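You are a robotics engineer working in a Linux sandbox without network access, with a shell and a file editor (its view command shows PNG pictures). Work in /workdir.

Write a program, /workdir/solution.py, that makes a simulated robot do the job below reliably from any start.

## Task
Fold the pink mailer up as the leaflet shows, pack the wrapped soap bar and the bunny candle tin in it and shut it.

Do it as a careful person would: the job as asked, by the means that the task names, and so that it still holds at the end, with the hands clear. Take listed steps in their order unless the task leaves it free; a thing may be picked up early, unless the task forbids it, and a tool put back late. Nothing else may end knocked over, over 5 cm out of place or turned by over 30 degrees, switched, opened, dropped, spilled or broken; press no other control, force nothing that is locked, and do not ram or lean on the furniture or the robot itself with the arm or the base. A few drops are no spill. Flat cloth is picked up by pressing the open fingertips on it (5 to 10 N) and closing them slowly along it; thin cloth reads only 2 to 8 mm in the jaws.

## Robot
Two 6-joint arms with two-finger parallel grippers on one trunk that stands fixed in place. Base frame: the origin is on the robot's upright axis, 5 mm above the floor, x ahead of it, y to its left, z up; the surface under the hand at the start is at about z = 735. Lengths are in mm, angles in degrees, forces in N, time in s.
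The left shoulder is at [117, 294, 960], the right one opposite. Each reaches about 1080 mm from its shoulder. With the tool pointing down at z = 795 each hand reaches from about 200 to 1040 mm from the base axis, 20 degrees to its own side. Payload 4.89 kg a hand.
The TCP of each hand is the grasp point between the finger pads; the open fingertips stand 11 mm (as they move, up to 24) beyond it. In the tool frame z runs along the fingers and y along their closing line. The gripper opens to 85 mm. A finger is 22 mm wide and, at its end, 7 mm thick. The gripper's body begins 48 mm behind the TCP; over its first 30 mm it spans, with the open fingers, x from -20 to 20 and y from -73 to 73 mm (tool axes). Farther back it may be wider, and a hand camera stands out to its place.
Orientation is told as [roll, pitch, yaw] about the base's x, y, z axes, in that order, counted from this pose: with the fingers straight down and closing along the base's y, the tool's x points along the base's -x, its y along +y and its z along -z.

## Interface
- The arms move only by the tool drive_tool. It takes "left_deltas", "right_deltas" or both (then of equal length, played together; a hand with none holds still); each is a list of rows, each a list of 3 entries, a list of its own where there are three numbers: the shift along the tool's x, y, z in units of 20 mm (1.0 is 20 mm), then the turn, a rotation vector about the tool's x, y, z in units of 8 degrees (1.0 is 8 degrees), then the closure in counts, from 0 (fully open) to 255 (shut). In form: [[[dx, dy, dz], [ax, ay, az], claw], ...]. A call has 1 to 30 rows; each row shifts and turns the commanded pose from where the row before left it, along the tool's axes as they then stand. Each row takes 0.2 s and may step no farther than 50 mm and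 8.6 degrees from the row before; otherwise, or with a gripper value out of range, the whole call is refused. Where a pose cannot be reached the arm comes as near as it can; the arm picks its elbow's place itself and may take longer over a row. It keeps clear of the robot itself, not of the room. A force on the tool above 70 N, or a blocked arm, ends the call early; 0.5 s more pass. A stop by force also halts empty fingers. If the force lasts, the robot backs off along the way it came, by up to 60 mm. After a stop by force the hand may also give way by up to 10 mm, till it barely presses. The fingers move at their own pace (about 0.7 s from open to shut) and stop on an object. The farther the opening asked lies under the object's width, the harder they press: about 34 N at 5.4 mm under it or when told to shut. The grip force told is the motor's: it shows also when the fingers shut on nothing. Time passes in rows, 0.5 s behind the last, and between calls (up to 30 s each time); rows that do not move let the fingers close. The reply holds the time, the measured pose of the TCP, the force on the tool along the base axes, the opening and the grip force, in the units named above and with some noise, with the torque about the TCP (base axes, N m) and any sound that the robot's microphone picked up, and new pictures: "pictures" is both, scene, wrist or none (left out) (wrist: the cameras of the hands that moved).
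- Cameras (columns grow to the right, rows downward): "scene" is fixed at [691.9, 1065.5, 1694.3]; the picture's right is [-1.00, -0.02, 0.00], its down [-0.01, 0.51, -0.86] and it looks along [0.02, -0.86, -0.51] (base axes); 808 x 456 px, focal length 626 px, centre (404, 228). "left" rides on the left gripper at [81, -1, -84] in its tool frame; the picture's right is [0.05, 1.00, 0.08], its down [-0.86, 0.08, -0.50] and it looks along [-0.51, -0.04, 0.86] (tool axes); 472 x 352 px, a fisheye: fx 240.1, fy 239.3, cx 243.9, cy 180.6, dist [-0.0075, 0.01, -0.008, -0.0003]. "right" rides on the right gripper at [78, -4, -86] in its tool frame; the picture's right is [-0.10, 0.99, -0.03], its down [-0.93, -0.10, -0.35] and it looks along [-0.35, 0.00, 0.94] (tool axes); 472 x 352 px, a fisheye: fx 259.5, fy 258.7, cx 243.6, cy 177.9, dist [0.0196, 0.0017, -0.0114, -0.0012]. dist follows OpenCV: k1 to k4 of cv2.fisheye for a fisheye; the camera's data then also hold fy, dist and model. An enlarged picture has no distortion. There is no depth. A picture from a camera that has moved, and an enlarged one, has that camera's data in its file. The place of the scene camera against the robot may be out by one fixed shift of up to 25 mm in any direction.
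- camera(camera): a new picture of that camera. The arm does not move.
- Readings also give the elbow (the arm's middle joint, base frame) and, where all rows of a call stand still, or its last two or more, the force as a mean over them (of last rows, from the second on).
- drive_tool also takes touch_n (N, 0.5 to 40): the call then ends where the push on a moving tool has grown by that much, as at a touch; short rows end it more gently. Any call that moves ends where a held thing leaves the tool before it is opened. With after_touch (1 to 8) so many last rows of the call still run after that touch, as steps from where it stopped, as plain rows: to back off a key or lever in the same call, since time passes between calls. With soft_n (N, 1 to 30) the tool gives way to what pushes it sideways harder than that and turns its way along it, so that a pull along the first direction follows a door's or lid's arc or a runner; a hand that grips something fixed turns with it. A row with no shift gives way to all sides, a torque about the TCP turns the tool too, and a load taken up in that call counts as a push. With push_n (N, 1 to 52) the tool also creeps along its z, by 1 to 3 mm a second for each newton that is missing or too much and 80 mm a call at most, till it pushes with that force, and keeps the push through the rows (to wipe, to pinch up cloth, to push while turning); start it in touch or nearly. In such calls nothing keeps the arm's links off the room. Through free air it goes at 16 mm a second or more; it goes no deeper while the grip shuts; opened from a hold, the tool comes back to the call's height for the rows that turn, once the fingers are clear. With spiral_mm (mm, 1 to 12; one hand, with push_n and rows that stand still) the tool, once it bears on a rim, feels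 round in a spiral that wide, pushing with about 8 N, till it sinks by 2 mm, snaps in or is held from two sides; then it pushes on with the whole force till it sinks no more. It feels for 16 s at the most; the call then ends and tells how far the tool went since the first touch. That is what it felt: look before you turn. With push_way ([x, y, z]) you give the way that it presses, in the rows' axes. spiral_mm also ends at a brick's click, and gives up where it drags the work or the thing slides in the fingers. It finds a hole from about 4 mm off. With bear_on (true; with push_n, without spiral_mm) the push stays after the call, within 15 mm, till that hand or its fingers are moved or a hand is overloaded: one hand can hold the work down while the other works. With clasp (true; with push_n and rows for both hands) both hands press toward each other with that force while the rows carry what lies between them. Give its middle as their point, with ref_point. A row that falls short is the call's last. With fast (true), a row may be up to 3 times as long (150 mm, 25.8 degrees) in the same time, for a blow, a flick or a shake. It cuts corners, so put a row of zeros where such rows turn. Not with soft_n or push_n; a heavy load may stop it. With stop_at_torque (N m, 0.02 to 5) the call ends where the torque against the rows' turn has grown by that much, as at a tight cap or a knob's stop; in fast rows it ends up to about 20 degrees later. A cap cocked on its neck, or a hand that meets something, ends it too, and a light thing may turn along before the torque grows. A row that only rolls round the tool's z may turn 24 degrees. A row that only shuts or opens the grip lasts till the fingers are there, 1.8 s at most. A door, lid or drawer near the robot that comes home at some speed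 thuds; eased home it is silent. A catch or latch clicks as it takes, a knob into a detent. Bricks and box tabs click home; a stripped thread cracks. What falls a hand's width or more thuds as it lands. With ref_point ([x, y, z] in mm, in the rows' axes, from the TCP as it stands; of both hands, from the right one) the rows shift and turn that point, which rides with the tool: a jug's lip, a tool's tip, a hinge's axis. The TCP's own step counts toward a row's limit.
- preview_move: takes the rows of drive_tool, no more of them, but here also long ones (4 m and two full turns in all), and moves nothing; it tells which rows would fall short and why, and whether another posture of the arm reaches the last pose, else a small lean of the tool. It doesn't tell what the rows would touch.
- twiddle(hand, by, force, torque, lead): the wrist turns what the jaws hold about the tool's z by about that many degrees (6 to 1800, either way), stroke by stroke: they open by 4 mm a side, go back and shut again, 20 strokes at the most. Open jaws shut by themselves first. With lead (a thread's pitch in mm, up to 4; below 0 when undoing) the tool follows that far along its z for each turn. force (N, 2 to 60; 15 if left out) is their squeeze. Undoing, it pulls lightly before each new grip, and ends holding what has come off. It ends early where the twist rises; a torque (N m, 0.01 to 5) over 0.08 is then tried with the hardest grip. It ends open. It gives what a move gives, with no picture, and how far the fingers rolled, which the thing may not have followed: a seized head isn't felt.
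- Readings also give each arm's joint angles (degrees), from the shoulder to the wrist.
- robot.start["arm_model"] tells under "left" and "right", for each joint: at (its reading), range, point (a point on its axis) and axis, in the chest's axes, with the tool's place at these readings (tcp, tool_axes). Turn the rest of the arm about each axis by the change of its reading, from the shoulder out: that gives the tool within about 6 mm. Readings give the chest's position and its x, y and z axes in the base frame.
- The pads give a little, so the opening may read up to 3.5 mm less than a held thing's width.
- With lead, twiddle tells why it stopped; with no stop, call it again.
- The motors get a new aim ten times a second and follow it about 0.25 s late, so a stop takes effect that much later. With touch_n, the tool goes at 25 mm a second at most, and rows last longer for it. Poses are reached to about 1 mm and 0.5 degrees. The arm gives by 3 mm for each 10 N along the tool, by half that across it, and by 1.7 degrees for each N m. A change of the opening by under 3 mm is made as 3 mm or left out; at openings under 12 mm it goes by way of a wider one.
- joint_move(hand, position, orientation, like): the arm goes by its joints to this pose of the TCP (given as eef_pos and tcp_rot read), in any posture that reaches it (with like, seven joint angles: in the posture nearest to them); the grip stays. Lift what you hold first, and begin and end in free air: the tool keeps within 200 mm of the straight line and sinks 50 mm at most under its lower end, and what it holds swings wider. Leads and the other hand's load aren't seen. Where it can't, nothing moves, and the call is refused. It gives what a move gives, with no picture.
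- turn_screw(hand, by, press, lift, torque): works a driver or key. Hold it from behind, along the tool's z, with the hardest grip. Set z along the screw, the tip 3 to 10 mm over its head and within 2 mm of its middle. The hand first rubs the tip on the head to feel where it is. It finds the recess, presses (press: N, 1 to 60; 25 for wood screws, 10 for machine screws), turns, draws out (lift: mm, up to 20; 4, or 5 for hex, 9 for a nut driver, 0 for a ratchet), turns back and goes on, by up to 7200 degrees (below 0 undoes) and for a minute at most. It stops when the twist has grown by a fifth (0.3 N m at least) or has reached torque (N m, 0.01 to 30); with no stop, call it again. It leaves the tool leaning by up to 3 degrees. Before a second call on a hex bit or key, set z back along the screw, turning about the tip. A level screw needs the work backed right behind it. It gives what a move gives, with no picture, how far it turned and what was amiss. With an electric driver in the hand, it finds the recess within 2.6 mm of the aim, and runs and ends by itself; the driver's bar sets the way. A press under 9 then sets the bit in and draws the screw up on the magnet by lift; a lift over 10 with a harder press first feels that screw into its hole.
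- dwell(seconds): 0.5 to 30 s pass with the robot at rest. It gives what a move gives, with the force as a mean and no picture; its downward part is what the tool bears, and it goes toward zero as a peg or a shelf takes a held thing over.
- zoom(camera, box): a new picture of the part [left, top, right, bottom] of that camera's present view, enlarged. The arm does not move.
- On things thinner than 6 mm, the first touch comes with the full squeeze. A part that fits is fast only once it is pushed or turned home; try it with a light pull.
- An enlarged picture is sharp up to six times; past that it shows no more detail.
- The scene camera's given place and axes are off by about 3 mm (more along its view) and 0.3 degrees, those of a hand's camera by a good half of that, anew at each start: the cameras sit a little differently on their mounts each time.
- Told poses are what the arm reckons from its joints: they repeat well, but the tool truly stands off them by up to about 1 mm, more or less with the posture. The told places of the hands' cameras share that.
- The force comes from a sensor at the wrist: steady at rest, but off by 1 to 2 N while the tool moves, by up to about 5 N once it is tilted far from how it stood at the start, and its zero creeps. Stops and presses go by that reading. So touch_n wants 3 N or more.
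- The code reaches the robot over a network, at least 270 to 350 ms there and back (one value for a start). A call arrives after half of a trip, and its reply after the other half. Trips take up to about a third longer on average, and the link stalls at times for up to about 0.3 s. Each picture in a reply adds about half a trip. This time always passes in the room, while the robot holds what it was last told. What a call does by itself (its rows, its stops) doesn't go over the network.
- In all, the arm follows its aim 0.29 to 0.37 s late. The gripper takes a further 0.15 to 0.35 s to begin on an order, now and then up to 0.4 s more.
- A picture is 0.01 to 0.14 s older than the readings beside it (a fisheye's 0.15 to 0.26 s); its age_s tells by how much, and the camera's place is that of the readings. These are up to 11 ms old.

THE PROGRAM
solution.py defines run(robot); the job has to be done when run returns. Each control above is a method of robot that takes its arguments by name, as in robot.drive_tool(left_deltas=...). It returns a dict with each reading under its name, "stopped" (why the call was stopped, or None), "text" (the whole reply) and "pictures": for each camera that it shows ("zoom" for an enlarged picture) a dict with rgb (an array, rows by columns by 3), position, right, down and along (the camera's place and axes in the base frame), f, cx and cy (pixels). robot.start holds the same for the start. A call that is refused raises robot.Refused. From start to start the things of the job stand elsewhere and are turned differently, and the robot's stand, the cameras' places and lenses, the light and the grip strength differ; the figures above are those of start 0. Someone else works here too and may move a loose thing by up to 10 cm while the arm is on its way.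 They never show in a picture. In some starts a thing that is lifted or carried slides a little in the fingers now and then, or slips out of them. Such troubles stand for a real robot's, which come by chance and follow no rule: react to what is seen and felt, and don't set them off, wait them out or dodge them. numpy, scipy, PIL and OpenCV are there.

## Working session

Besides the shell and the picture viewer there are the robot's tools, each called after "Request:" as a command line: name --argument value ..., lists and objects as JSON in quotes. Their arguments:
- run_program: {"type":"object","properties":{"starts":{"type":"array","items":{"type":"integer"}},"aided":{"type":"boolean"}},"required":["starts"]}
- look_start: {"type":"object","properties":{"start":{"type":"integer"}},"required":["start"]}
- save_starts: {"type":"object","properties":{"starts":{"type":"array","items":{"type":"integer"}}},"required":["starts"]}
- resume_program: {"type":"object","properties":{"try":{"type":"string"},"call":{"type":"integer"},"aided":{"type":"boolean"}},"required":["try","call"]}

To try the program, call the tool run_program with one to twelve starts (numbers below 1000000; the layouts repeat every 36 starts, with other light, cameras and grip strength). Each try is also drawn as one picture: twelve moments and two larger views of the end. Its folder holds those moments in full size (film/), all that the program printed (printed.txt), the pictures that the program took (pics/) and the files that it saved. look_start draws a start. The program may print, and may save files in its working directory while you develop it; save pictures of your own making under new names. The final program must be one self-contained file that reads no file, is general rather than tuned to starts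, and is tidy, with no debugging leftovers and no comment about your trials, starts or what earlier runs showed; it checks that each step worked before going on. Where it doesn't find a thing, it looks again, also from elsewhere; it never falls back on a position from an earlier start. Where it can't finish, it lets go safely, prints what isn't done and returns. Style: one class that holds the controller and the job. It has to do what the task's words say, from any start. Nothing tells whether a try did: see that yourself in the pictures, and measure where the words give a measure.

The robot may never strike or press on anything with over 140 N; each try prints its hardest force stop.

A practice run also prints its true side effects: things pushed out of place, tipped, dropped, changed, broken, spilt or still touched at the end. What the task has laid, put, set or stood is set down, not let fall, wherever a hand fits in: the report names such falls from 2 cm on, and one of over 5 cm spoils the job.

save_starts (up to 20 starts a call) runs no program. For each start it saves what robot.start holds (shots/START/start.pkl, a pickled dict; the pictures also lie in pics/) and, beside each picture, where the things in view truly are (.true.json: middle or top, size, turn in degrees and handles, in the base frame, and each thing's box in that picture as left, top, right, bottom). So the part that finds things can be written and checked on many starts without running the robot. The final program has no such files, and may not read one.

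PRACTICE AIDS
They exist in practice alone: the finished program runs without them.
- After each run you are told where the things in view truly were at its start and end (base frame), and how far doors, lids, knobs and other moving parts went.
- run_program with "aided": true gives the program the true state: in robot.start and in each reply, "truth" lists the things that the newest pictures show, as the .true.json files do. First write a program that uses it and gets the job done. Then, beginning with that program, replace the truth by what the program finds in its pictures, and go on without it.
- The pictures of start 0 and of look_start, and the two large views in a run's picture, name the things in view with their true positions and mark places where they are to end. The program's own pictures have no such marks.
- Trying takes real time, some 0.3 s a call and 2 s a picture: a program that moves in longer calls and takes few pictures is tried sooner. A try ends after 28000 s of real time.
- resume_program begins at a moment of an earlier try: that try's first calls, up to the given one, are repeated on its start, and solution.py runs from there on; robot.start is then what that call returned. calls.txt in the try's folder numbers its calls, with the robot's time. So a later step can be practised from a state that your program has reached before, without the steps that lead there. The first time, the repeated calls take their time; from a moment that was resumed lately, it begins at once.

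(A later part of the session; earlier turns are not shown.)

```bash
cd /workdir && cat prim.py; cat lib.py
```

```text
UP=V(0,0,1)
XF=(-11,0,24)
def press(d,g,tip,R,off,f=40,high=90):
    tip=V(*tip); h=H[g>0]
    d.mv(g,[(tip+UP*high,R,255),tip+UP*6],R,off,say=0)
    d.mv(g,[tip-UP*0.42*f],R,off,step=6,say=0)
    F=d.B.T@d.F(h); d.nudge(h,(F[0]*0.35,F[1]*0.35,0 if DRY else -0.45*(f-F[2])))
def lift(d,g,hinge,out,L,R,a1=36,a2=60,XF=XF):
    hinge=V(*hinge,0); out=V(*out,0); p=hinge+out*(L+7)
    for attempt in range(4):
        d.mv(g,[(p+UP*35,R,255),p+UP*5,p+UP,p-UP*3.5],R,XF,say=0); z0=d.tp(g,XF)[2]
        d.mv(g,[hinge+out*(L-5)+UP*(z0-3)],R,XF,step=4)
        t=d.tp(g,XF); e=(t-hinge)@out; print('edge',round(e,1),round(z0,1),round(t[2]-z0,1))
        at=lambda a,i,dz=0:hinge+UP*(z0+dz)+(e-i)*(out*cd(a)+UP*sd(a))
        d.mv(g,[at(a,np.interp(a,(0,8,a1),(5,8.5,9)),np.interp(a,(0,8),(-2,0))) for a in (1.5,3,5,7,9,12,15,*np.linspace(19,a1,5))],R,XF)
        N=(d.tp(g,XF)-at(a1,9))@(out*cd(a1)+UP*sd(a1))
        break
        print('LIFT FAILED')
    else: raise Exception('lift')
    a0=0.6*(a1-12); h=e*sd(a0)-1
    d.mv(g,[at(a1-8,7),at(a0+6,3),at(a0+2,-4),hinge+out*(e+3)+UP*(z0+1)]+[at(a,np.interp(a,(20,45),(5,1)),-h) for a in np.linspace(a0+1,a2,9)],R,XF)
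def face(hinge,out,a,r):
    out=V(*out,0); return V(*hinge,1.4)+r*(out*cd(a)+UP*sd(a))+1.4*(out*sd(a)-UP*cd(a))
def fwp(a,dy=0,dz=0): return V(0,-51.5+dy,1.4+dz)+34*V(0,-cd(a),sd(a)),Rx(90-a)@lean(0,0)
TIP=np.array([(sx*x,sy*y,z) for sx in(-1,1) for sy in(-1,1) for x,y,z in [(11,6.3,24),(7.5,12,18)]],float)
def tilt(tx,ty,az): return rot((-ty,tx,1e-9),np.hypot(tx,ty))@lean(az,0)
EARS={1:[(-30,38,18,35),(0,40,12,35),(30,38,0,25),(60,28,-10,0),(90,16,-16,-30),(120,8,-18,-50),(150,4,-22,-70),(175,2,-25,-85)],
      0:[(-30,-5,-24,-110),(0,4,-22,-110),(30,18,-24,-120),(60,27,-17,-135),(90,20,-9,-145),(120,12,-5,-135),(150,7,-3,-115),(175,2,-2,-95)]}
def earpose(back,a,r=37):
    g=-1 if back else 1; T=np.array(EARS[back],float)
    R=tilt(*[np.interp(a,T[:,0],T[:,k]) for k in (1,2,3)])
    u=V(cd(a),g*sd(a),0); n=V(-sd(a),g*cd(a),0); P=(TIP-V(0,0,24))@R.T
    s=P@n; w=np.exp((s-s.max())/2.5); c=w@P/w.sum()
    return V(89.9,-g*51.5,7-P[:,2].min())+u*(r-c@u)-n*(s.max()+1.4),R
def arc(r,a,x=0): return V(x,51.5+r*cd(a),1.4+r*sd(a))
def ears(d,g):
    for back in (1,0):
        d.call('camera',camera='scene'); d.frame()
        p,R=earpose(back,-30); q=p+V(12,14 if back else -14,0)
        d.mv(g,[V(200,60,100),q+V(25,0,30),q] if back else [V(150,-20,85),q+V(0,0,75),q],R)
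        d.mv(g,[earpose(back,a) for a in range(-30,46,15)])
        d.mv(g,[earpose(back,a) for a in range(60,91,15)])
        d.mv(g,[earpose(back,a) for a in (105,120,135,150,160)],still=8)
        p,R=earpose(back,130)
        d.mv(g,[earpose(back,145),(p,R),(p+V(4,-12*back,62),R)])
FR=lean(-90,0)
HB=tilt(4.6,-17,-48)
def holdbase(d,g): press(d,g,(37,19,2.8-((TIP-V(0,0,24))@HB.T)[:,2].min()),HB,(0,0,24),45)
def upright(d,g):
    R=tilt(20,-5,-90)
    fw=lambda a:touch(face((70,-51.5),(0,-1),a,52),V(0,sd(a),cd(a)),R)
    d.mv(g,[fw(60)+V(80,0,60),fw(60)],R,Z); d.mv(g,[fw(95),fw(70)],R,Z,step=6)
    Q=tilt(20,0,-90); bw=lambda a:touch(face((60,51.5),(0,1),a,148),V(0,-1,0),Q)
    d.mv(g,[(fw(70)+V(90,0,30),R),(V(190,-20,200),Q),(bw(70)+V(110,0,30),Q),(bw(70),Q)],R,Z)
    d.mv(g,[bw(98),bw(75)],Q,Z,step=10)
    d.mv(g,[bw(70)+V(120,0,20),((235,-21,140),lean(0,0))],Q,Z)
def touch(P,n,R,w=0,side=(-1,1)):
    tz=tipz(w); Q=np.array([(sx*x,sy*(w/2+y),tz-z) for sx in(-1,1) for sy in side for x,y,z in [(11,0,0),(11,6.3,0),(7.5,12,6)]])@R.T
    s=Q@n; k=np.exp((s-s.max())/1.5); c=k@Q/k.sum()
    return P-c-n*(s.max()-c@n)
def inner(f,wt,th,r,y=0):
    n=V(-sd(th),0,cd(th))
    return V(93.2,y,1.4)+63.1*V(cd(f),0,sd(f))+6.9*V(cd(f+wt),0,sd(f+wt))+r*V(cd(th),0,sd(th))-1.4*n,n
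Z=(0,0,0)
def raise_side(d,g):
    R=lean(0,0)
    lift(d,g,(161,-21),(1,0),63,R,a1=42,a2=66)
    two=lambda f,b,r:(inner(f,12,f+b,r,-21)[0],Ry(f/5)@R)
    d.mv(g,[two(f,np.interp(f,(20,90),(65,50)),np.interp(f,(20,90),(48,22))) for f in range(20,91,10)],R,XF,step=8)
def straddle(th,r,t,f=6,az=-90):
    R=Rx(f*-az/90)@Ry(t)@lean(az,0); I,n=inner(90,np.interp(th,(235,270),(12,60)),th,r,-21*(1+az/90)+(f-6)*0.55)
    w=max(0,(95-I[0])/cd(t)*np.interp(th,(140,175),(0,1)))
    return touch(I,n,R,w,(-1,1) if w==0 else (-np.sign(R[0,1]),)),R,cl(w)
ROLL=[(155,23,20,8),(170,26,20,10),(185,29,18,13),(200,31,15,16),(215,34,12,20),(230,38,9,24),(245,44,5,28),(256,49,2,32)]
def seat(z,w): return (V(90,25,z-50.4),Rx(35)@FR,cl(w))
def side(d,g):
    raise_side(d,g)
    d.mv(g,[straddle(140,21,19,6,az) for az in (-15,-30,-45,-60,-75,-90)],off=Z)
    d.mv(g,[straddle(*k) for k in ROLL],off=Z,step=4,still=1)
    d.mv(g,[seat(73,14)],step=3,still=2)
    n=d.clicks
    for z,w in ((72,9),(52,9),(46,4),(72,4),(72,9),(46,9)):
        d.mv(g,[seat(z,w)],step=3,still=4)
        if d.clicks>n or DRY: break
    else: raise Exception('no click')
    d.mv(g,[seat(48,9)],step=3,still=2)
def pack(d,g,name,X,yaw):
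    t=d.truth[name]; B,O=d.B,d.O; w=t['size'][1]; z=t['size'][2]-11; R=Rx(12)@FR; off=(0,0,tipz(w))
    d.B=Rz(yaw); d.O=V(*t['centre'][:2],O[2])
    d.mv(g,[((0,0,130),R,cl(w+22)),(0,0,z)],R,off); d.mv(g,[((0,0,z),R,cl(w-6))],R,off,still=4); d.mv(g,[(0,0,100)],R,off)
    d.B,d.O=B,O
    d.mv(g,[(230,90,100),(220,-30,100),(X,-10,95),(X,0,80)],R,off); d.mv(g,[(X,0,z+2)],R,off,step=10)
    d.mv(g,[((X,0,z+2),R,cl(w+6))],R,off,still=3); d.mv(g,[(X,0,70),(X,-15,90)],R,off)
WING=np.array([(-20,20,8),(0,20,5),(45,26,5),(90,30,-15),(120,20,-32),(170,3,-38)],float)
def wingpose(a):
    R=tilt(*[np.interp(a,WING[:,0],WING[:,k]) for k in (1,2)],-90); u=V(cd(a),-sd(a),0); n=V(-sd(a),-cd(a),0)
    return touch(V(82,np.interp(a,(-20,0,60,120,160),(55,46,44,54,60)),112)+42*u-1.4*n,n,R),R
def holdtop(d,g): press(d,g,(99,-22,64),tilt(20,-5,0),(0,0,24),35,high=40)
def lidp(y,z,x=20): return V(x,49-y,64.4+z)
def tuckpose(phi,beta,b,w=53):
    R=lean(0,0); t=phi+beta; n=V(0,-cd(t),-sd(t))
    return touch(lidp(99.5*sd(phi)+b*sd(t),99.5*cd(phi)+b*cd(t))-1.4*n,n,R,w,(-np.sign(R[1,1]),)),R,cl(w)
TUCK=[(6,36,46),(9,50,45),(12,65,44),(15,80,42),(18,95,39),(22,105,37),(30,112,36),(40,113,35),(50,113,35)]
def lidpose(y,z,w=53): return lidp(y+w/2,z+tipz(w)),lean(0,0),cl(w)
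def tent(y,z,t,w=50):
    R=Rx(t)@lean(0,0); return lidp(y-1.2,z)-R@V(0,-np.sign(R[1,1])*w/2,tipz(w)),R,cl(w)
import numpy as np, cv2, pickle
from scipy.spatial.transform import Rotation as Rot
R0=np.diag([-1.,1.,-1.])
np.set_printoptions(precision=1,suppress=True,linewidth=200)
def V(*a): return np.array(a,float)
def unit(v): v=np.asarray(v,float); return v/np.linalg.norm(v)
def rot(ax,deg): return Rot.from_rotvec(unit(ax)*np.radians(deg)).as_matrix()
def Rz(d): return rot((0,0,1),d)
def Rx(d): return rot((1,0,0),d)
def Ry(d): return rot((0,1,0),d)
def sd(a): return np.sin(np.radians(a))
def cd(a): return np.cos(np.radians(a))
def ori(z,x):
    z=unit(z); x=np.asarray(x,float); x=unit(x-z*(x@z)); return np.column_stack([x,np.cross(z,x),z])
H=('left','right')
import builtins,os
DRY=os.getcwd()=="/tmp/dry"
def print(*a,**k):
    if __name__=='lib': return builtins.print(*a,**k)
    with open('log.txt','a') as f: builtins.print(*a,file=f,**k)
MIR=np.diag([1.,-1.,1.])
LIM=np.array([[-170,170],[-95,112],[2,164],[-66,273],[-170,170],[-175,175]],float)
def ik(h,p,R):
    """joint angles and points (base, elbow, wrist1, wrist2, wrist3) in the usual posture"""
    if h=='right': p=MIR@p; R=MIR@R@MIR
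    b=V(60,420,960); w=p-242*R[:,2]-b
    rr=np.hypot(w[0],w[1]); a=np.arctan2(w[1],w[0])+np.arcsin(min(1,134/rr))
    e=V(np.cos(a),np.sin(a),0); n=V(-e[1],e[0],0); z=R[:,2]
    j5=np.arccos(np.clip(-z@n,-1,1)); k=unit(np.cross(z,n))
    w1=w-100*k+134*n; D=np.linalg.norm(w1)
    c=(D*D-425**2-392**2)/(2*425*392); j3=np.arccos(np.clip(c,-1,1))
    j1=np.arctan2(w1@e,w1[2])-np.arctan2(392*np.sin(j3),425+392*np.cos(j3))
    j4=j1+j3+np.arctan2(k[2],k@e)
    j6=np.arctan2(-k@R[:,1],-k@R[:,0])
    q=np.degrees([-a,j1,j3,j4,j5,j6])
    if c>1: q[2]=817-D
    pts=np.array([b,b+425*(e*np.sin(j1)+V(0,0,np.cos(j1))),b+w1,b+w-100*k,b+w,n])
    return q,(pts@MIR if h=='right' else pts)
class Dev:
    def __init__(s,robot):
        s.r=robot; s.truth={}; s.n=0; s.take(robot.start)
        s.cmd={h:s.pose(h) for h in H}
        s.claw={h:int(np.clip(round(255*(1-s.last[h+'_opening']/85.)),0,255)) if s.last[h+'_gripper_force']<5 else 255 for h in H}
    def take(s,r):
        if 'left_eef_pos' in r: s.last=r
        s.fresh={}; s.clicks=getattr(s,'clicks',0)+('click' in r['text'])
        for t in r.get('truth') or []: s.truth[t['name']]=t; s.fresh[t['name']]=t
        return r
    def call(s,name,**k):
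        s.n+=1
        return s.take(getattr(s.r,name)(**k))
    def pose(s,h):
        return np.array(s.last[h+'_eef_pos'],float), Rot.from_euler('xyz',s.last[h+'_tcp_rot'],degrees=True).as_matrix()@R0
    def F(s,h): return np.array(s.last[h+'_contact_force'])
    def rows(s,h,way,ns):
        p,R=s.cmd[h]; out=[]; c=s.claw[h]
        for w,n in zip(way,ns):
            q,Q=w[0],w[1]
            if len(w)>2: c=w[2]
            rv=Rot.from_matrix(R.T@Q).as_rotvec()/n; d=(q-p)/n; dR=Rot.from_rotvec(rv).as_matrix()
            for i in range(n):
                out.append([list(map(float,R.T@d/20)),list(map(float,np.degrees(rv)/8)),int(c)]); R=R@dR
            p=q
        return out,(p,R),c
    def go(s,left=None,right=None,step=40,astep=8,still=0,say=True,**k):
        W={h:(w if isinstance(w,list) else [w]) for h,w in (('left',left),('right',right)) if w is not None}
        m=max(len(w) for w in W.values()); ns=[1]*m
        for h in W:
            W[h]=W[h]+[W[h][-1]]*(m-len(W[h]))
            p,R=s.cmd[h]
            for i,w in enumerate(W[h]):
                ns[i]=max(ns[i],int(np.ceil(np.linalg.norm(w[0]-p)/step-1e-6)),int(np.ceil(np.degrees(Rot.from_matrix(R.T@w[1]).magnitude())/astep-1e-6))); p,R=w[0],w[1]
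        for h in W:
            p,R=s.cmd[h]; q0=ik(h,p,R)[0]
            for w in W[h]:
                for kk in (.25,.5,.75,1):
                    q,pts=ik(h,p+(w[0]-p)*kk,R@Rot.from_rotvec(Rot.from_matrix(R.T@w[1]).as_rotvec()*kk).as_matrix())
                    u=((pts[1:5,:2]-(490,-491))@(-0.23,0.973)).min()
                    if u<50 or (q<LIM[:,0]).any() or (q>LIM[:,1]).any() or abs(q-q0).max()>170: print('WARN',s.n,h,round(u),q.round())
                    q0=q
                p,R=w[0],w[1]
        rows={}; k0=dict(k)
        for h in W:
            rows[h],s.cmd[h],s.claw[h]=s.rows(h,W[h],ns)
            rows[h]+=[[[0,0,0],[0,0,0],int(s.claw[h])]]*still
        N=sum(ns)+still; pics=k.pop('pictures',None)
        for i in range(0,N,30):
            kk=dict(k)
            if pics and i+30>=N: kk['pictures']=pics
            r=s.call('drive_tool',**{h+'_deltas':rows[h][i:i+30] for h in W},**kk)
            if 'out of reach' in r['text'] and not r['stopped']: r['stopped']='SHORT'
            if r['stopped']: break
        if say:
            for h in W:
                p,R=s.pose(h)
                print(f'#{s.n} t{r["time"]:.0f} {h[0]} err',s.B.T@(p-s.cmd[h][0]),'F',s.B.T@s.F(h),'op',r[h+'_opening'],r['stopped'] or '',s.extra(r),s.ang())
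        assert s.fresh.get('pink mailer',{}).get('tilt',0)<12
        if r['stopped'] or s.REL:
            for h in H:
                if h not in W: W[h]=[s.cmd[h]]*m; print('  other F',s.F(h))
                s.cmd[h]=s.pose(h)
            if 'held thing' not in r['stopped'] and 'touch_n' not in k: raise Exception(r['stopped'])
            if 'held thing' in r['stopped']:
                j=min(m-1,int(np.searchsorted(np.cumsum(ns),i+int(r['stopped'].split('row ')[1].split()[0]))))
                return s.go(**{h:W[h][j:] for h in W},step=step,astep=astep,still=still,say=say,**k0)
        return r
    REL=False
    B=np.eye(3); O=np.zeros(3)
    def extra(s,r):
        return ' | '.join(l for l in r['text'].split('\n') if l and not l.startswith(('time:','left_','right_','chest','left joints','right joints','stops so far','stopped in')))[:400]
    def frame(s):
        m=s.truth['pink mailer']; s.B=Rz(m['yaw']); s.O=V(m['centre'][0],m['centre'][1],m['foot_top_z'][0])
    def ang(s):
        return ' '.join(''.join(w[0] for w in n.split()[2:])+'=%.1f'%t['now'] for n,t in sorted(s.fresh.items()) if 'now' in t and abs(t['now'])>1.5)+''.join(' @%s y%d t%d'%(s.B.T@(V(*t['centre'])-s.O),t['yaw'],t['tilt']) for n,t in s.fresh.items() if n=='pink mailer')
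    def angles(s): print('  ',s.ang())
    def angles0(s):
        print('   ',{''.join(w[0] for w in n.split()[2:]):t['now'] for n,t in sorted(s.fresh.items()) if 'now' in t and abs(t['now'])>0.3}, [ (s.B.T@(V(*t['centre'])-s.O),t['yaw'],t['tilt']) for n,t in s.fresh.items() if n=='pink mailer'])
    def project(s,cam,P):
        d=np.asarray(P,float)-cam['position']; x,y,z=d@cam['right'],d@cam['down'],d@cam['along']
        if cam.get('model')=='fisheye':
            r=np.hypot(x,y)+1e-9; t=np.arctan2(r,z); k=cam['dist']; td=t*(1+k[0]*t**2+k[1]*t**4+k[2]*t**6+k[3]*t**8)
            return np.stack([cam['cx']+cam['f']*td*x/r,cam['cy']+cam['fy']*td*y/r],-1)
        return np.stack([cam['cx']+cam['f']*x/z,cam['cy']+cam['f']*y/z],-1)
    def save(s,name,pic):
        cv2.imwrite(name+'.png',pic['rgb'][:,:,::-1]); pickle.dump((pic,{h:s.pose(h) for h in H},s.fresh),open(name+'.pkl','wb'))
    def W(s,p): return s.O+s.B@np.asarray(p,float)
    def T(s,tip,z,x,off=(0,0,24),c=None):
        R=s.B@ori(z,x); p=s.W(tip)-R@V(*off)
        return (p,R) if c is None else (p,R,c)
    def tip(s,h,off=(0,0,24)):
        p,R=s.pose(h); return s.B.T@(p+R@V(*off)-s.O)
    def shot(s,name,P=(0,30,40),half=150):
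        if not hasattr(s,'sc'): s.sc=s.call('camera',camera='scene')['pictures']['scene']
        sc=s.sc; P=s.W(P)
        u=s.project(sc,P); k=half*sc['f']/((P-sc['position'])@sc['along'])
        r=s.call('zoom',camera='scene',box=[max(0,int(u[0]-k*1.77)),max(0,int(u[1]-k)),min(807,int(u[0]+k*1.77)),min(455,int(u[1]+k))]); s.save(name,r['pictures']['zoom']); print(name,end=''); s.angles()
    def P(s,tip,R,off=(0,0,24),c=None):
        R=s.B@R; p=s.W(tip)-R@V(*off)
        return (p,R) if c is None else (p,R,c)
    def S(s,g,tip,R,off=(0,0,24),c=None):
        p=V(*tip)-R@V(*off)
        if g<0: M=np.diag([-1.,1,1]); p=M@p; R=M@R@MIR
        return s.P(p,R,(0,0,0),c)
    def mv(s,g,way,R=None,off=(0,0,24),**k):
        out=[]
        for w in way:
            if isinstance(w[0],(tuple,np.ndarray)): out.append(s.S(g,w[0],w[1],off,*w[2:]))
            else: out.append(s.S(g,w,R,off))
        return s.go(**{H[g>0]:out},**k)
    def tp(s,g,off=(0,0,24)): return s.tip(H[g>0],V(*off)*V(1,g,1))*V(g,1,1)
    def nudge(s,h,v,**k):
        p,R=s.cmd[h]; return s.go(**{h:(p+s.B@V(*v),R)},**k)
    def mark(s,name):
        print('MARK',name,s.n); pickle.dump((s.cmd,s.claw,s.B,s.O,getattr(s,'z0',0)),open(f'mark{s.n}.pkl','wb'))
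    def restore(s):
        if 'STATE' in globals(): s.cmd,s.claw,s.B,s.O,s.z0=pickle.loads(STATE)
def lean(az,t,spin=0):
    """hand leans by t toward azimuth az (camera on that side, then spun about its own axis)"""
    return Rz(az)@Ry(t)@Rz(spin)@np.diag([1.,-1,-1])
def tipz(w): return -33+np.sqrt(57.2**2-(w/2-5.5)**2)
def cl(w): return int(round(255*(1-w/85.)))
```

```bash
cd /workdir && for f in e9 e10 e11 e13 e14 e15; do echo "## $f"; cat $f.py; done; cat mk L; ls runs | tail -30
```

```text
## e9
def run(robot):
    d=Dev(robot); d.frame()
    d.go(right=(V(600,-200,1000),R0,255),pictures='scene',say=0)
    press(d,-1,(15,90,2.8),lean(0,35),(11,0,24),45)
    lift(d,1,(22,-51.5),(0,-1),62.8,FR)
    fw=lambda a,r=55:face((22,-51.5),(0,-1),a,r)
    d.mv(1,[fw(a) for a in range(80,151,10)]+[fw(157)],FR,XF)
    d.call('dwell',seconds=6)
    d.mv(1,[fw(a) for a in range(140,69,-14)]+[(22,-75,95)],FR,XF); d.nudge('left',(0,0,25),say=0)
    d.go(left=d.S(-1,(200,60,150),lean(0,35)),right=d.S(1,*fwp(90,0,50),c=cl(45)))
    d.mv(1,[fwp(90),(*fwp(90),255)])
    d.mv(1,[fwp(82,dz=40)],step=10)
    d.B=Rz(-85); d.O[:2]=(555,70)
    d.mv(1,[fwp(82,dz=40),fwp(90)],step=15,astep=4)
    d.mv(1,[(*fwp(90),cl(50))],still=3); d.mv(1,[fwp(90,dz=70),((100,0,130),lean(0,0),255)],pictures='scene'); d.frame()
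    g=-1
    press(d,-g,(0,-12,2.8),Ry(30)@FR,(0,-6,24),45)
    d.mark('placed')
    R=FR
    d.mv(g,[((100,200,100),lean(-45,0)),((0,278,60),R)])
    lift(d,g,(0,214),(0,1),56.8,R,a2=64,XF=(11,0,24))
    d.mv(g,[(0,255,30),(0,275,25),(0,275,50)],R,(11,0,24))
    R=lean(0,50,180); E=(11,0,24)
    d.mv(g,[(90,252,55),(88,252,19),(62,252,19)],R,E); d.shot('ledge',(-60,230,20),80)
    d.mv(g,[arc(201,a,62) for a in (8,12,16,21,27)],R,E)
    d.mv(g,[arc(200,a,58) for a in range(34,105,7)],R,E)
    d.mv(g,[arc(200,a,58) for a in range(94,43,-10)],R,E)
    d.mv(-g,[(0,-12,30),(30,-5,90)],Ry(30)@FR,say=0)
    press(d,-g,(172,0,2.8),lean(0,30),(11,0,24),40)
    d.mv(g,[arc(200,a,58) for a in range(54,145,10)],R,E)
    R=lean(0,10,180); E=(0,0,24); bw=lambda a:face((20,51.5),(0,1),a,54)+V(0,6,2)
    d.mv(g,[bw(a) for a in (130,138,145,151,157)],R,E)
    d.call('dwell',seconds=6)
    d.mv(g,[bw(140),arc(190,135,40),arc(195,100,50),arc(200,72,60),((200,130,150),lean(90,10)),((200,130,150),lean(20,25))],R,E,pictures='scene')
    d.mark('walls')
    ears(d,g)
    d.mv(-g,[(172,0,30),(185,0,100)],lean(0,30),say=0)
    press(d,g,(150,0,2.8),lean(0,30),(11,0,24),40)
    d.call('camera',camera='scene')
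    ears(d,-g)
    d.mv(-g,[((235,-21,90),lean(0,0))]); d.mv(g,[(150,0,30),(150,0,90)],lean(0,30),pictures='scene'); d.shot('ears',(0,0,60),150)
    holdbase(d,g)
    d.mark('ears')
    raise_side(d,-g); d.shot('side',(0,0,60),150)
    d.mark('raised')
## e10
def run(robot):
    d=Dev(robot); d.restore(); g=-1
    d.nudge('right',(0,0,-7))
    R=FR
    d.mv(g,[((100,200,100),lean(-45,0)),((0,278,60),R)])
    lift(d,g,(0,214),(0,1),56.8,R,a2=76,XF=(11,0,24))
    d.mv(g,[(0,245,36),(0,275,30),(0,275,50)],R,(11,0,24))
    R=lean(0,50,180); E=(11,0,24)
    d.call('camera',camera='scene'); d.frame(); d.mv(g,[(92,252,55),(90,252,18.5),(70,252,18.5),(62,252,19)],R,E); d.shot('ledge',(-60,230,20),80)
    d.mv(g,[arc(201,a,62) for a in (8,12,16,21,27)],R,E)
    d.mv(g,[arc(200,a,58) for a in range(34,105,7)],R,E)
    d.mv(g,[arc(200,a,58) for a in range(94,43,-10)],R,E)
    d.mv(-g,[(0,-12,30),(30,-5,90)],Ry(30)@FR,say=0)
    press(d,-g,(172,0,2.8),lean(0,30),(11,0,24),40)
    d.mv(g,[arc(200,a,58) for a in range(54,145,10)],R,E)
    R=lean(0,10,180); E=(0,0,24); bw=lambda a:face((20,51.5),(0,1),a,54)+V(0,6,2)
    d.mv(g,[bw(a) for a in (130,138,145,151,157)],R,E)
    d.call('dwell',seconds=6)
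    d.mv(g,[bw(140),arc(190,135,40),arc(195,100,50),arc(200,72,60),((200,130,150),lean(-90,0)),((200,130,150),lean(0,25))],R,E,pictures='scene')
    d.mark('walls')
    ears(d,g)
    d.mv(-g,[(172,0,30),(185,0,100)],lean(0,30),say=0)
    press(d,g,(150,0,2.8),lean(0,30),(11,0,24),40)
    d.call('camera',camera='scene')
    ears(d,-g)
    d.mv(-g,[((235,-21,90),lean(0,0))]); d.mv(g,[(150,0,30),(150,0,90)],lean(0,30),pictures='scene'); d.shot('ears',(0,0,60),150)
    holdbase(d,g)
    d.mark('ears')
    raise_side(d,-g); d.shot('side',(0,0,60),150)
    d.mark('raised')
## e11
def run(robot):
    d=Dev(robot); d.restore(); g=-1
    ears(d,g)
    d.mv(-g,[(172,0,30),(185,0,100)],lean(0,30),say=0)
    press(d,g,(150,0,2.8),lean(0,30),(11,0,24),40)
    ears(d,-g)
    d.mv(-g,[((235,-21,90),lean(0,0))]); d.mv(g,[(150,0,30),(150,0,90)],lean(0,30),pictures='scene'); d.shot('ears',(0,0,60),150); d.frame()
    holdbase(d,g)
    d.mark('ears')
    raise_side(d,-g); d.shot('side',(0,0,60),150)
    d.mark('raised')
## e13
def run(robot):
    d=Dev(robot); d.restore(); g=1
    d.nudge('left',(0,0,30)); d.mv(-1,[(42,12,30)],HB); holdbase(d,-1); upright(d,g); raise_side(d,g)
    d.mv(g,[straddle(140,21,19,6,az) for az in (-15,-30,-45,-60,-75,-90)],off=Z); d.mark('up')
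    d.mv(g,[straddle(*k) for k in ROLL],off=Z,step=4,still=1)
    d.mark('rolled')
    d.mv(g,[seat(73,14)],step=3,still=2)
    for z in (66,60,54,48):
        r=d.mv(g,[seat(z,14)],step=2)
    d.mv(g,[seat(48,9)],step=3,still=3)
    d.mv(g,[seat(43,9)],step=3,still=3)
    d.shot('down',(80,0,50),80)
    d.mv(g,[seat(66,9),seat(66,20)],still=3)
    d.mv(g,[seat(130,20)],still=3)
    d.shot('rel',(80,0,50),80); d.mark('side1')
## e14
def run(robot):
    d=Dev(robot); d.restore(); d.cmd['left']=d.pose('left'); d.call('camera',camera='scene'); d.frame()
    d.mv(1,[seat(130,20),seat(60,20)],step=10); d.mv(1,[seat(60,5)],still=3)
    d.nudge('left',(0,0,90)); d.mv(-1,[((235,-21,140),lean(0,0))])
    side(d,-1)
    for g in (1,-1): d.mv(g,[seat(68,9),seat(68,26)],still=3); d.mv(g,[seat(150,26),((250,-30,130),FR),((250,120,130),FR)])
    d.call('camera',camera='scene'); d.frame(); d.mark('sides')
    pack(d,-1,'bunny candle tin',18,-85)
    R=Rx(12)@FR
    d.mv(-1,[((-28,-10,90),R,255),(-28,0,70),(-28,0,8)],R); d.mv(-1,[(46-26.5-13,0,8)],R,step=5); d.mv(-1,[(0,0,10),(0,0,70),(0,-20,100),(220,-30,110)],R)
    pack(d,1,'wrapped soap bar',23,-132+90)
    d.mv(1,[(220,-30,120)],R); d.shot('packed'); d.frame(); d.mark('packed')
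    for g in (1,-1):
        holdtop(d,-g); p,R=wingpose(-20)
        d.mv(g,[(V(220,-20,170),R,255),p+V(70,0,30),p],R,Z)
        d.mv(g,[wingpose(a) for a in range(0,61,15)],R,Z)
        d.mv(g,[wingpose(a) for a in range(75,121,15)],R,Z)
        d.mv(g,[wingpose(a) for a in (135,150,158)],R,Z,still=15)
        p,R=wingpose(110); d.mv(g,[wingpose(140),wingpose(125),p+V(0,-30,0),V(200,-40,170)],R,Z)
        d.mv(-g,[(105,-22,100),(200,-30,130)],tilt(20,-5,0))
    d.shot('wings',(0,0,80)); d.frame(); holdtop(d,-1); d.mark('wings'); g=1
    p,R,c=tuckpose(-8,25,46)
    d.mv(g,[(V(200,60,280),R,c),p+V(0,0,30),p],R,Z)
    for k in TUCK: d.mv(g,[tuckpose(*k)],R,Z,step=5)
    d.shot('tent',(0,0,80))
    for k in [(35.5,31),(40,24),(48,21),(62,17),(76,8),(80,1.4),(80,-4)]: d.mv(g,[lidpose(*k)],R,Z,step=3)
    d.mv(g,[lidpose(80,80),V(250,-30,200)],R,Z); d.mv(-g,[(105,-22,100),(200,-30,130)],tilt(20,-5,0)); d.shot('end',(0,0,50))
## e15
def run(robot):
    d=Dev(robot); d.restore(); g=1; d.nudge('left',(1.5,0,-2))
    p,R,c=tuckpose(-8,25,46,50)
    d.mv(g,[(V(200,60,280),R,c),p+V(0,0,30),p],R,Z)
    d.mv(g,[tuckpose(*k,50) for k in TUCK[:7]],R,Z,step=5)
    for k in [(80,50,5),(86,32,10),(88,18,15),(88,10,15),(88,5,15),(100,14,5),(112,15,0),(126,7,0),(130,0,0),(130,-6,0),(130,-12,0)]:
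        d.mv(g,[tent(*k)],R,Z,step=3)
        assert d.F('right')[2]<35
    d.mv(g,[tent(130,80,0),V(250,-30,200)],R,Z); d.mv(-g,[(105,-22,100),(200,-30,130)],tilt(20,-5,0)); d.shot('end',(0,0,50))
    d.call('dwell',seconds=10); d.angles()
#!/bin/bash
cd /workdir; cat lib.py prim.py $1 > solution.py
[ -n "$2" ] && python3 -c "print('STATE=',open('$2','rb').read())" >> solution.py
python3 -m py_compile solution.py
python3 dry.py
#!/bin/bash
d=$(ls -d /workdir/runs/* | tail -1); ln -sfn $d /workdir/last; cat $d/log.txt | cut -c1-${1:-330}; tail -5 $d/printed.txt
014_start4
015_start4
016_start4
017_start4
018_start4
019_start4
020_start4
021_start4
022_start4
023_start4
024_start4
025_start4
026_start4
027_start4
028_start4
029_start4
030_start4
031_start4
033_start1
033_start10
033_start13
033_start17
033_start19
033_start22
033_start28
033_start29
033_start31
033_start4
033_start5
033_start6
```

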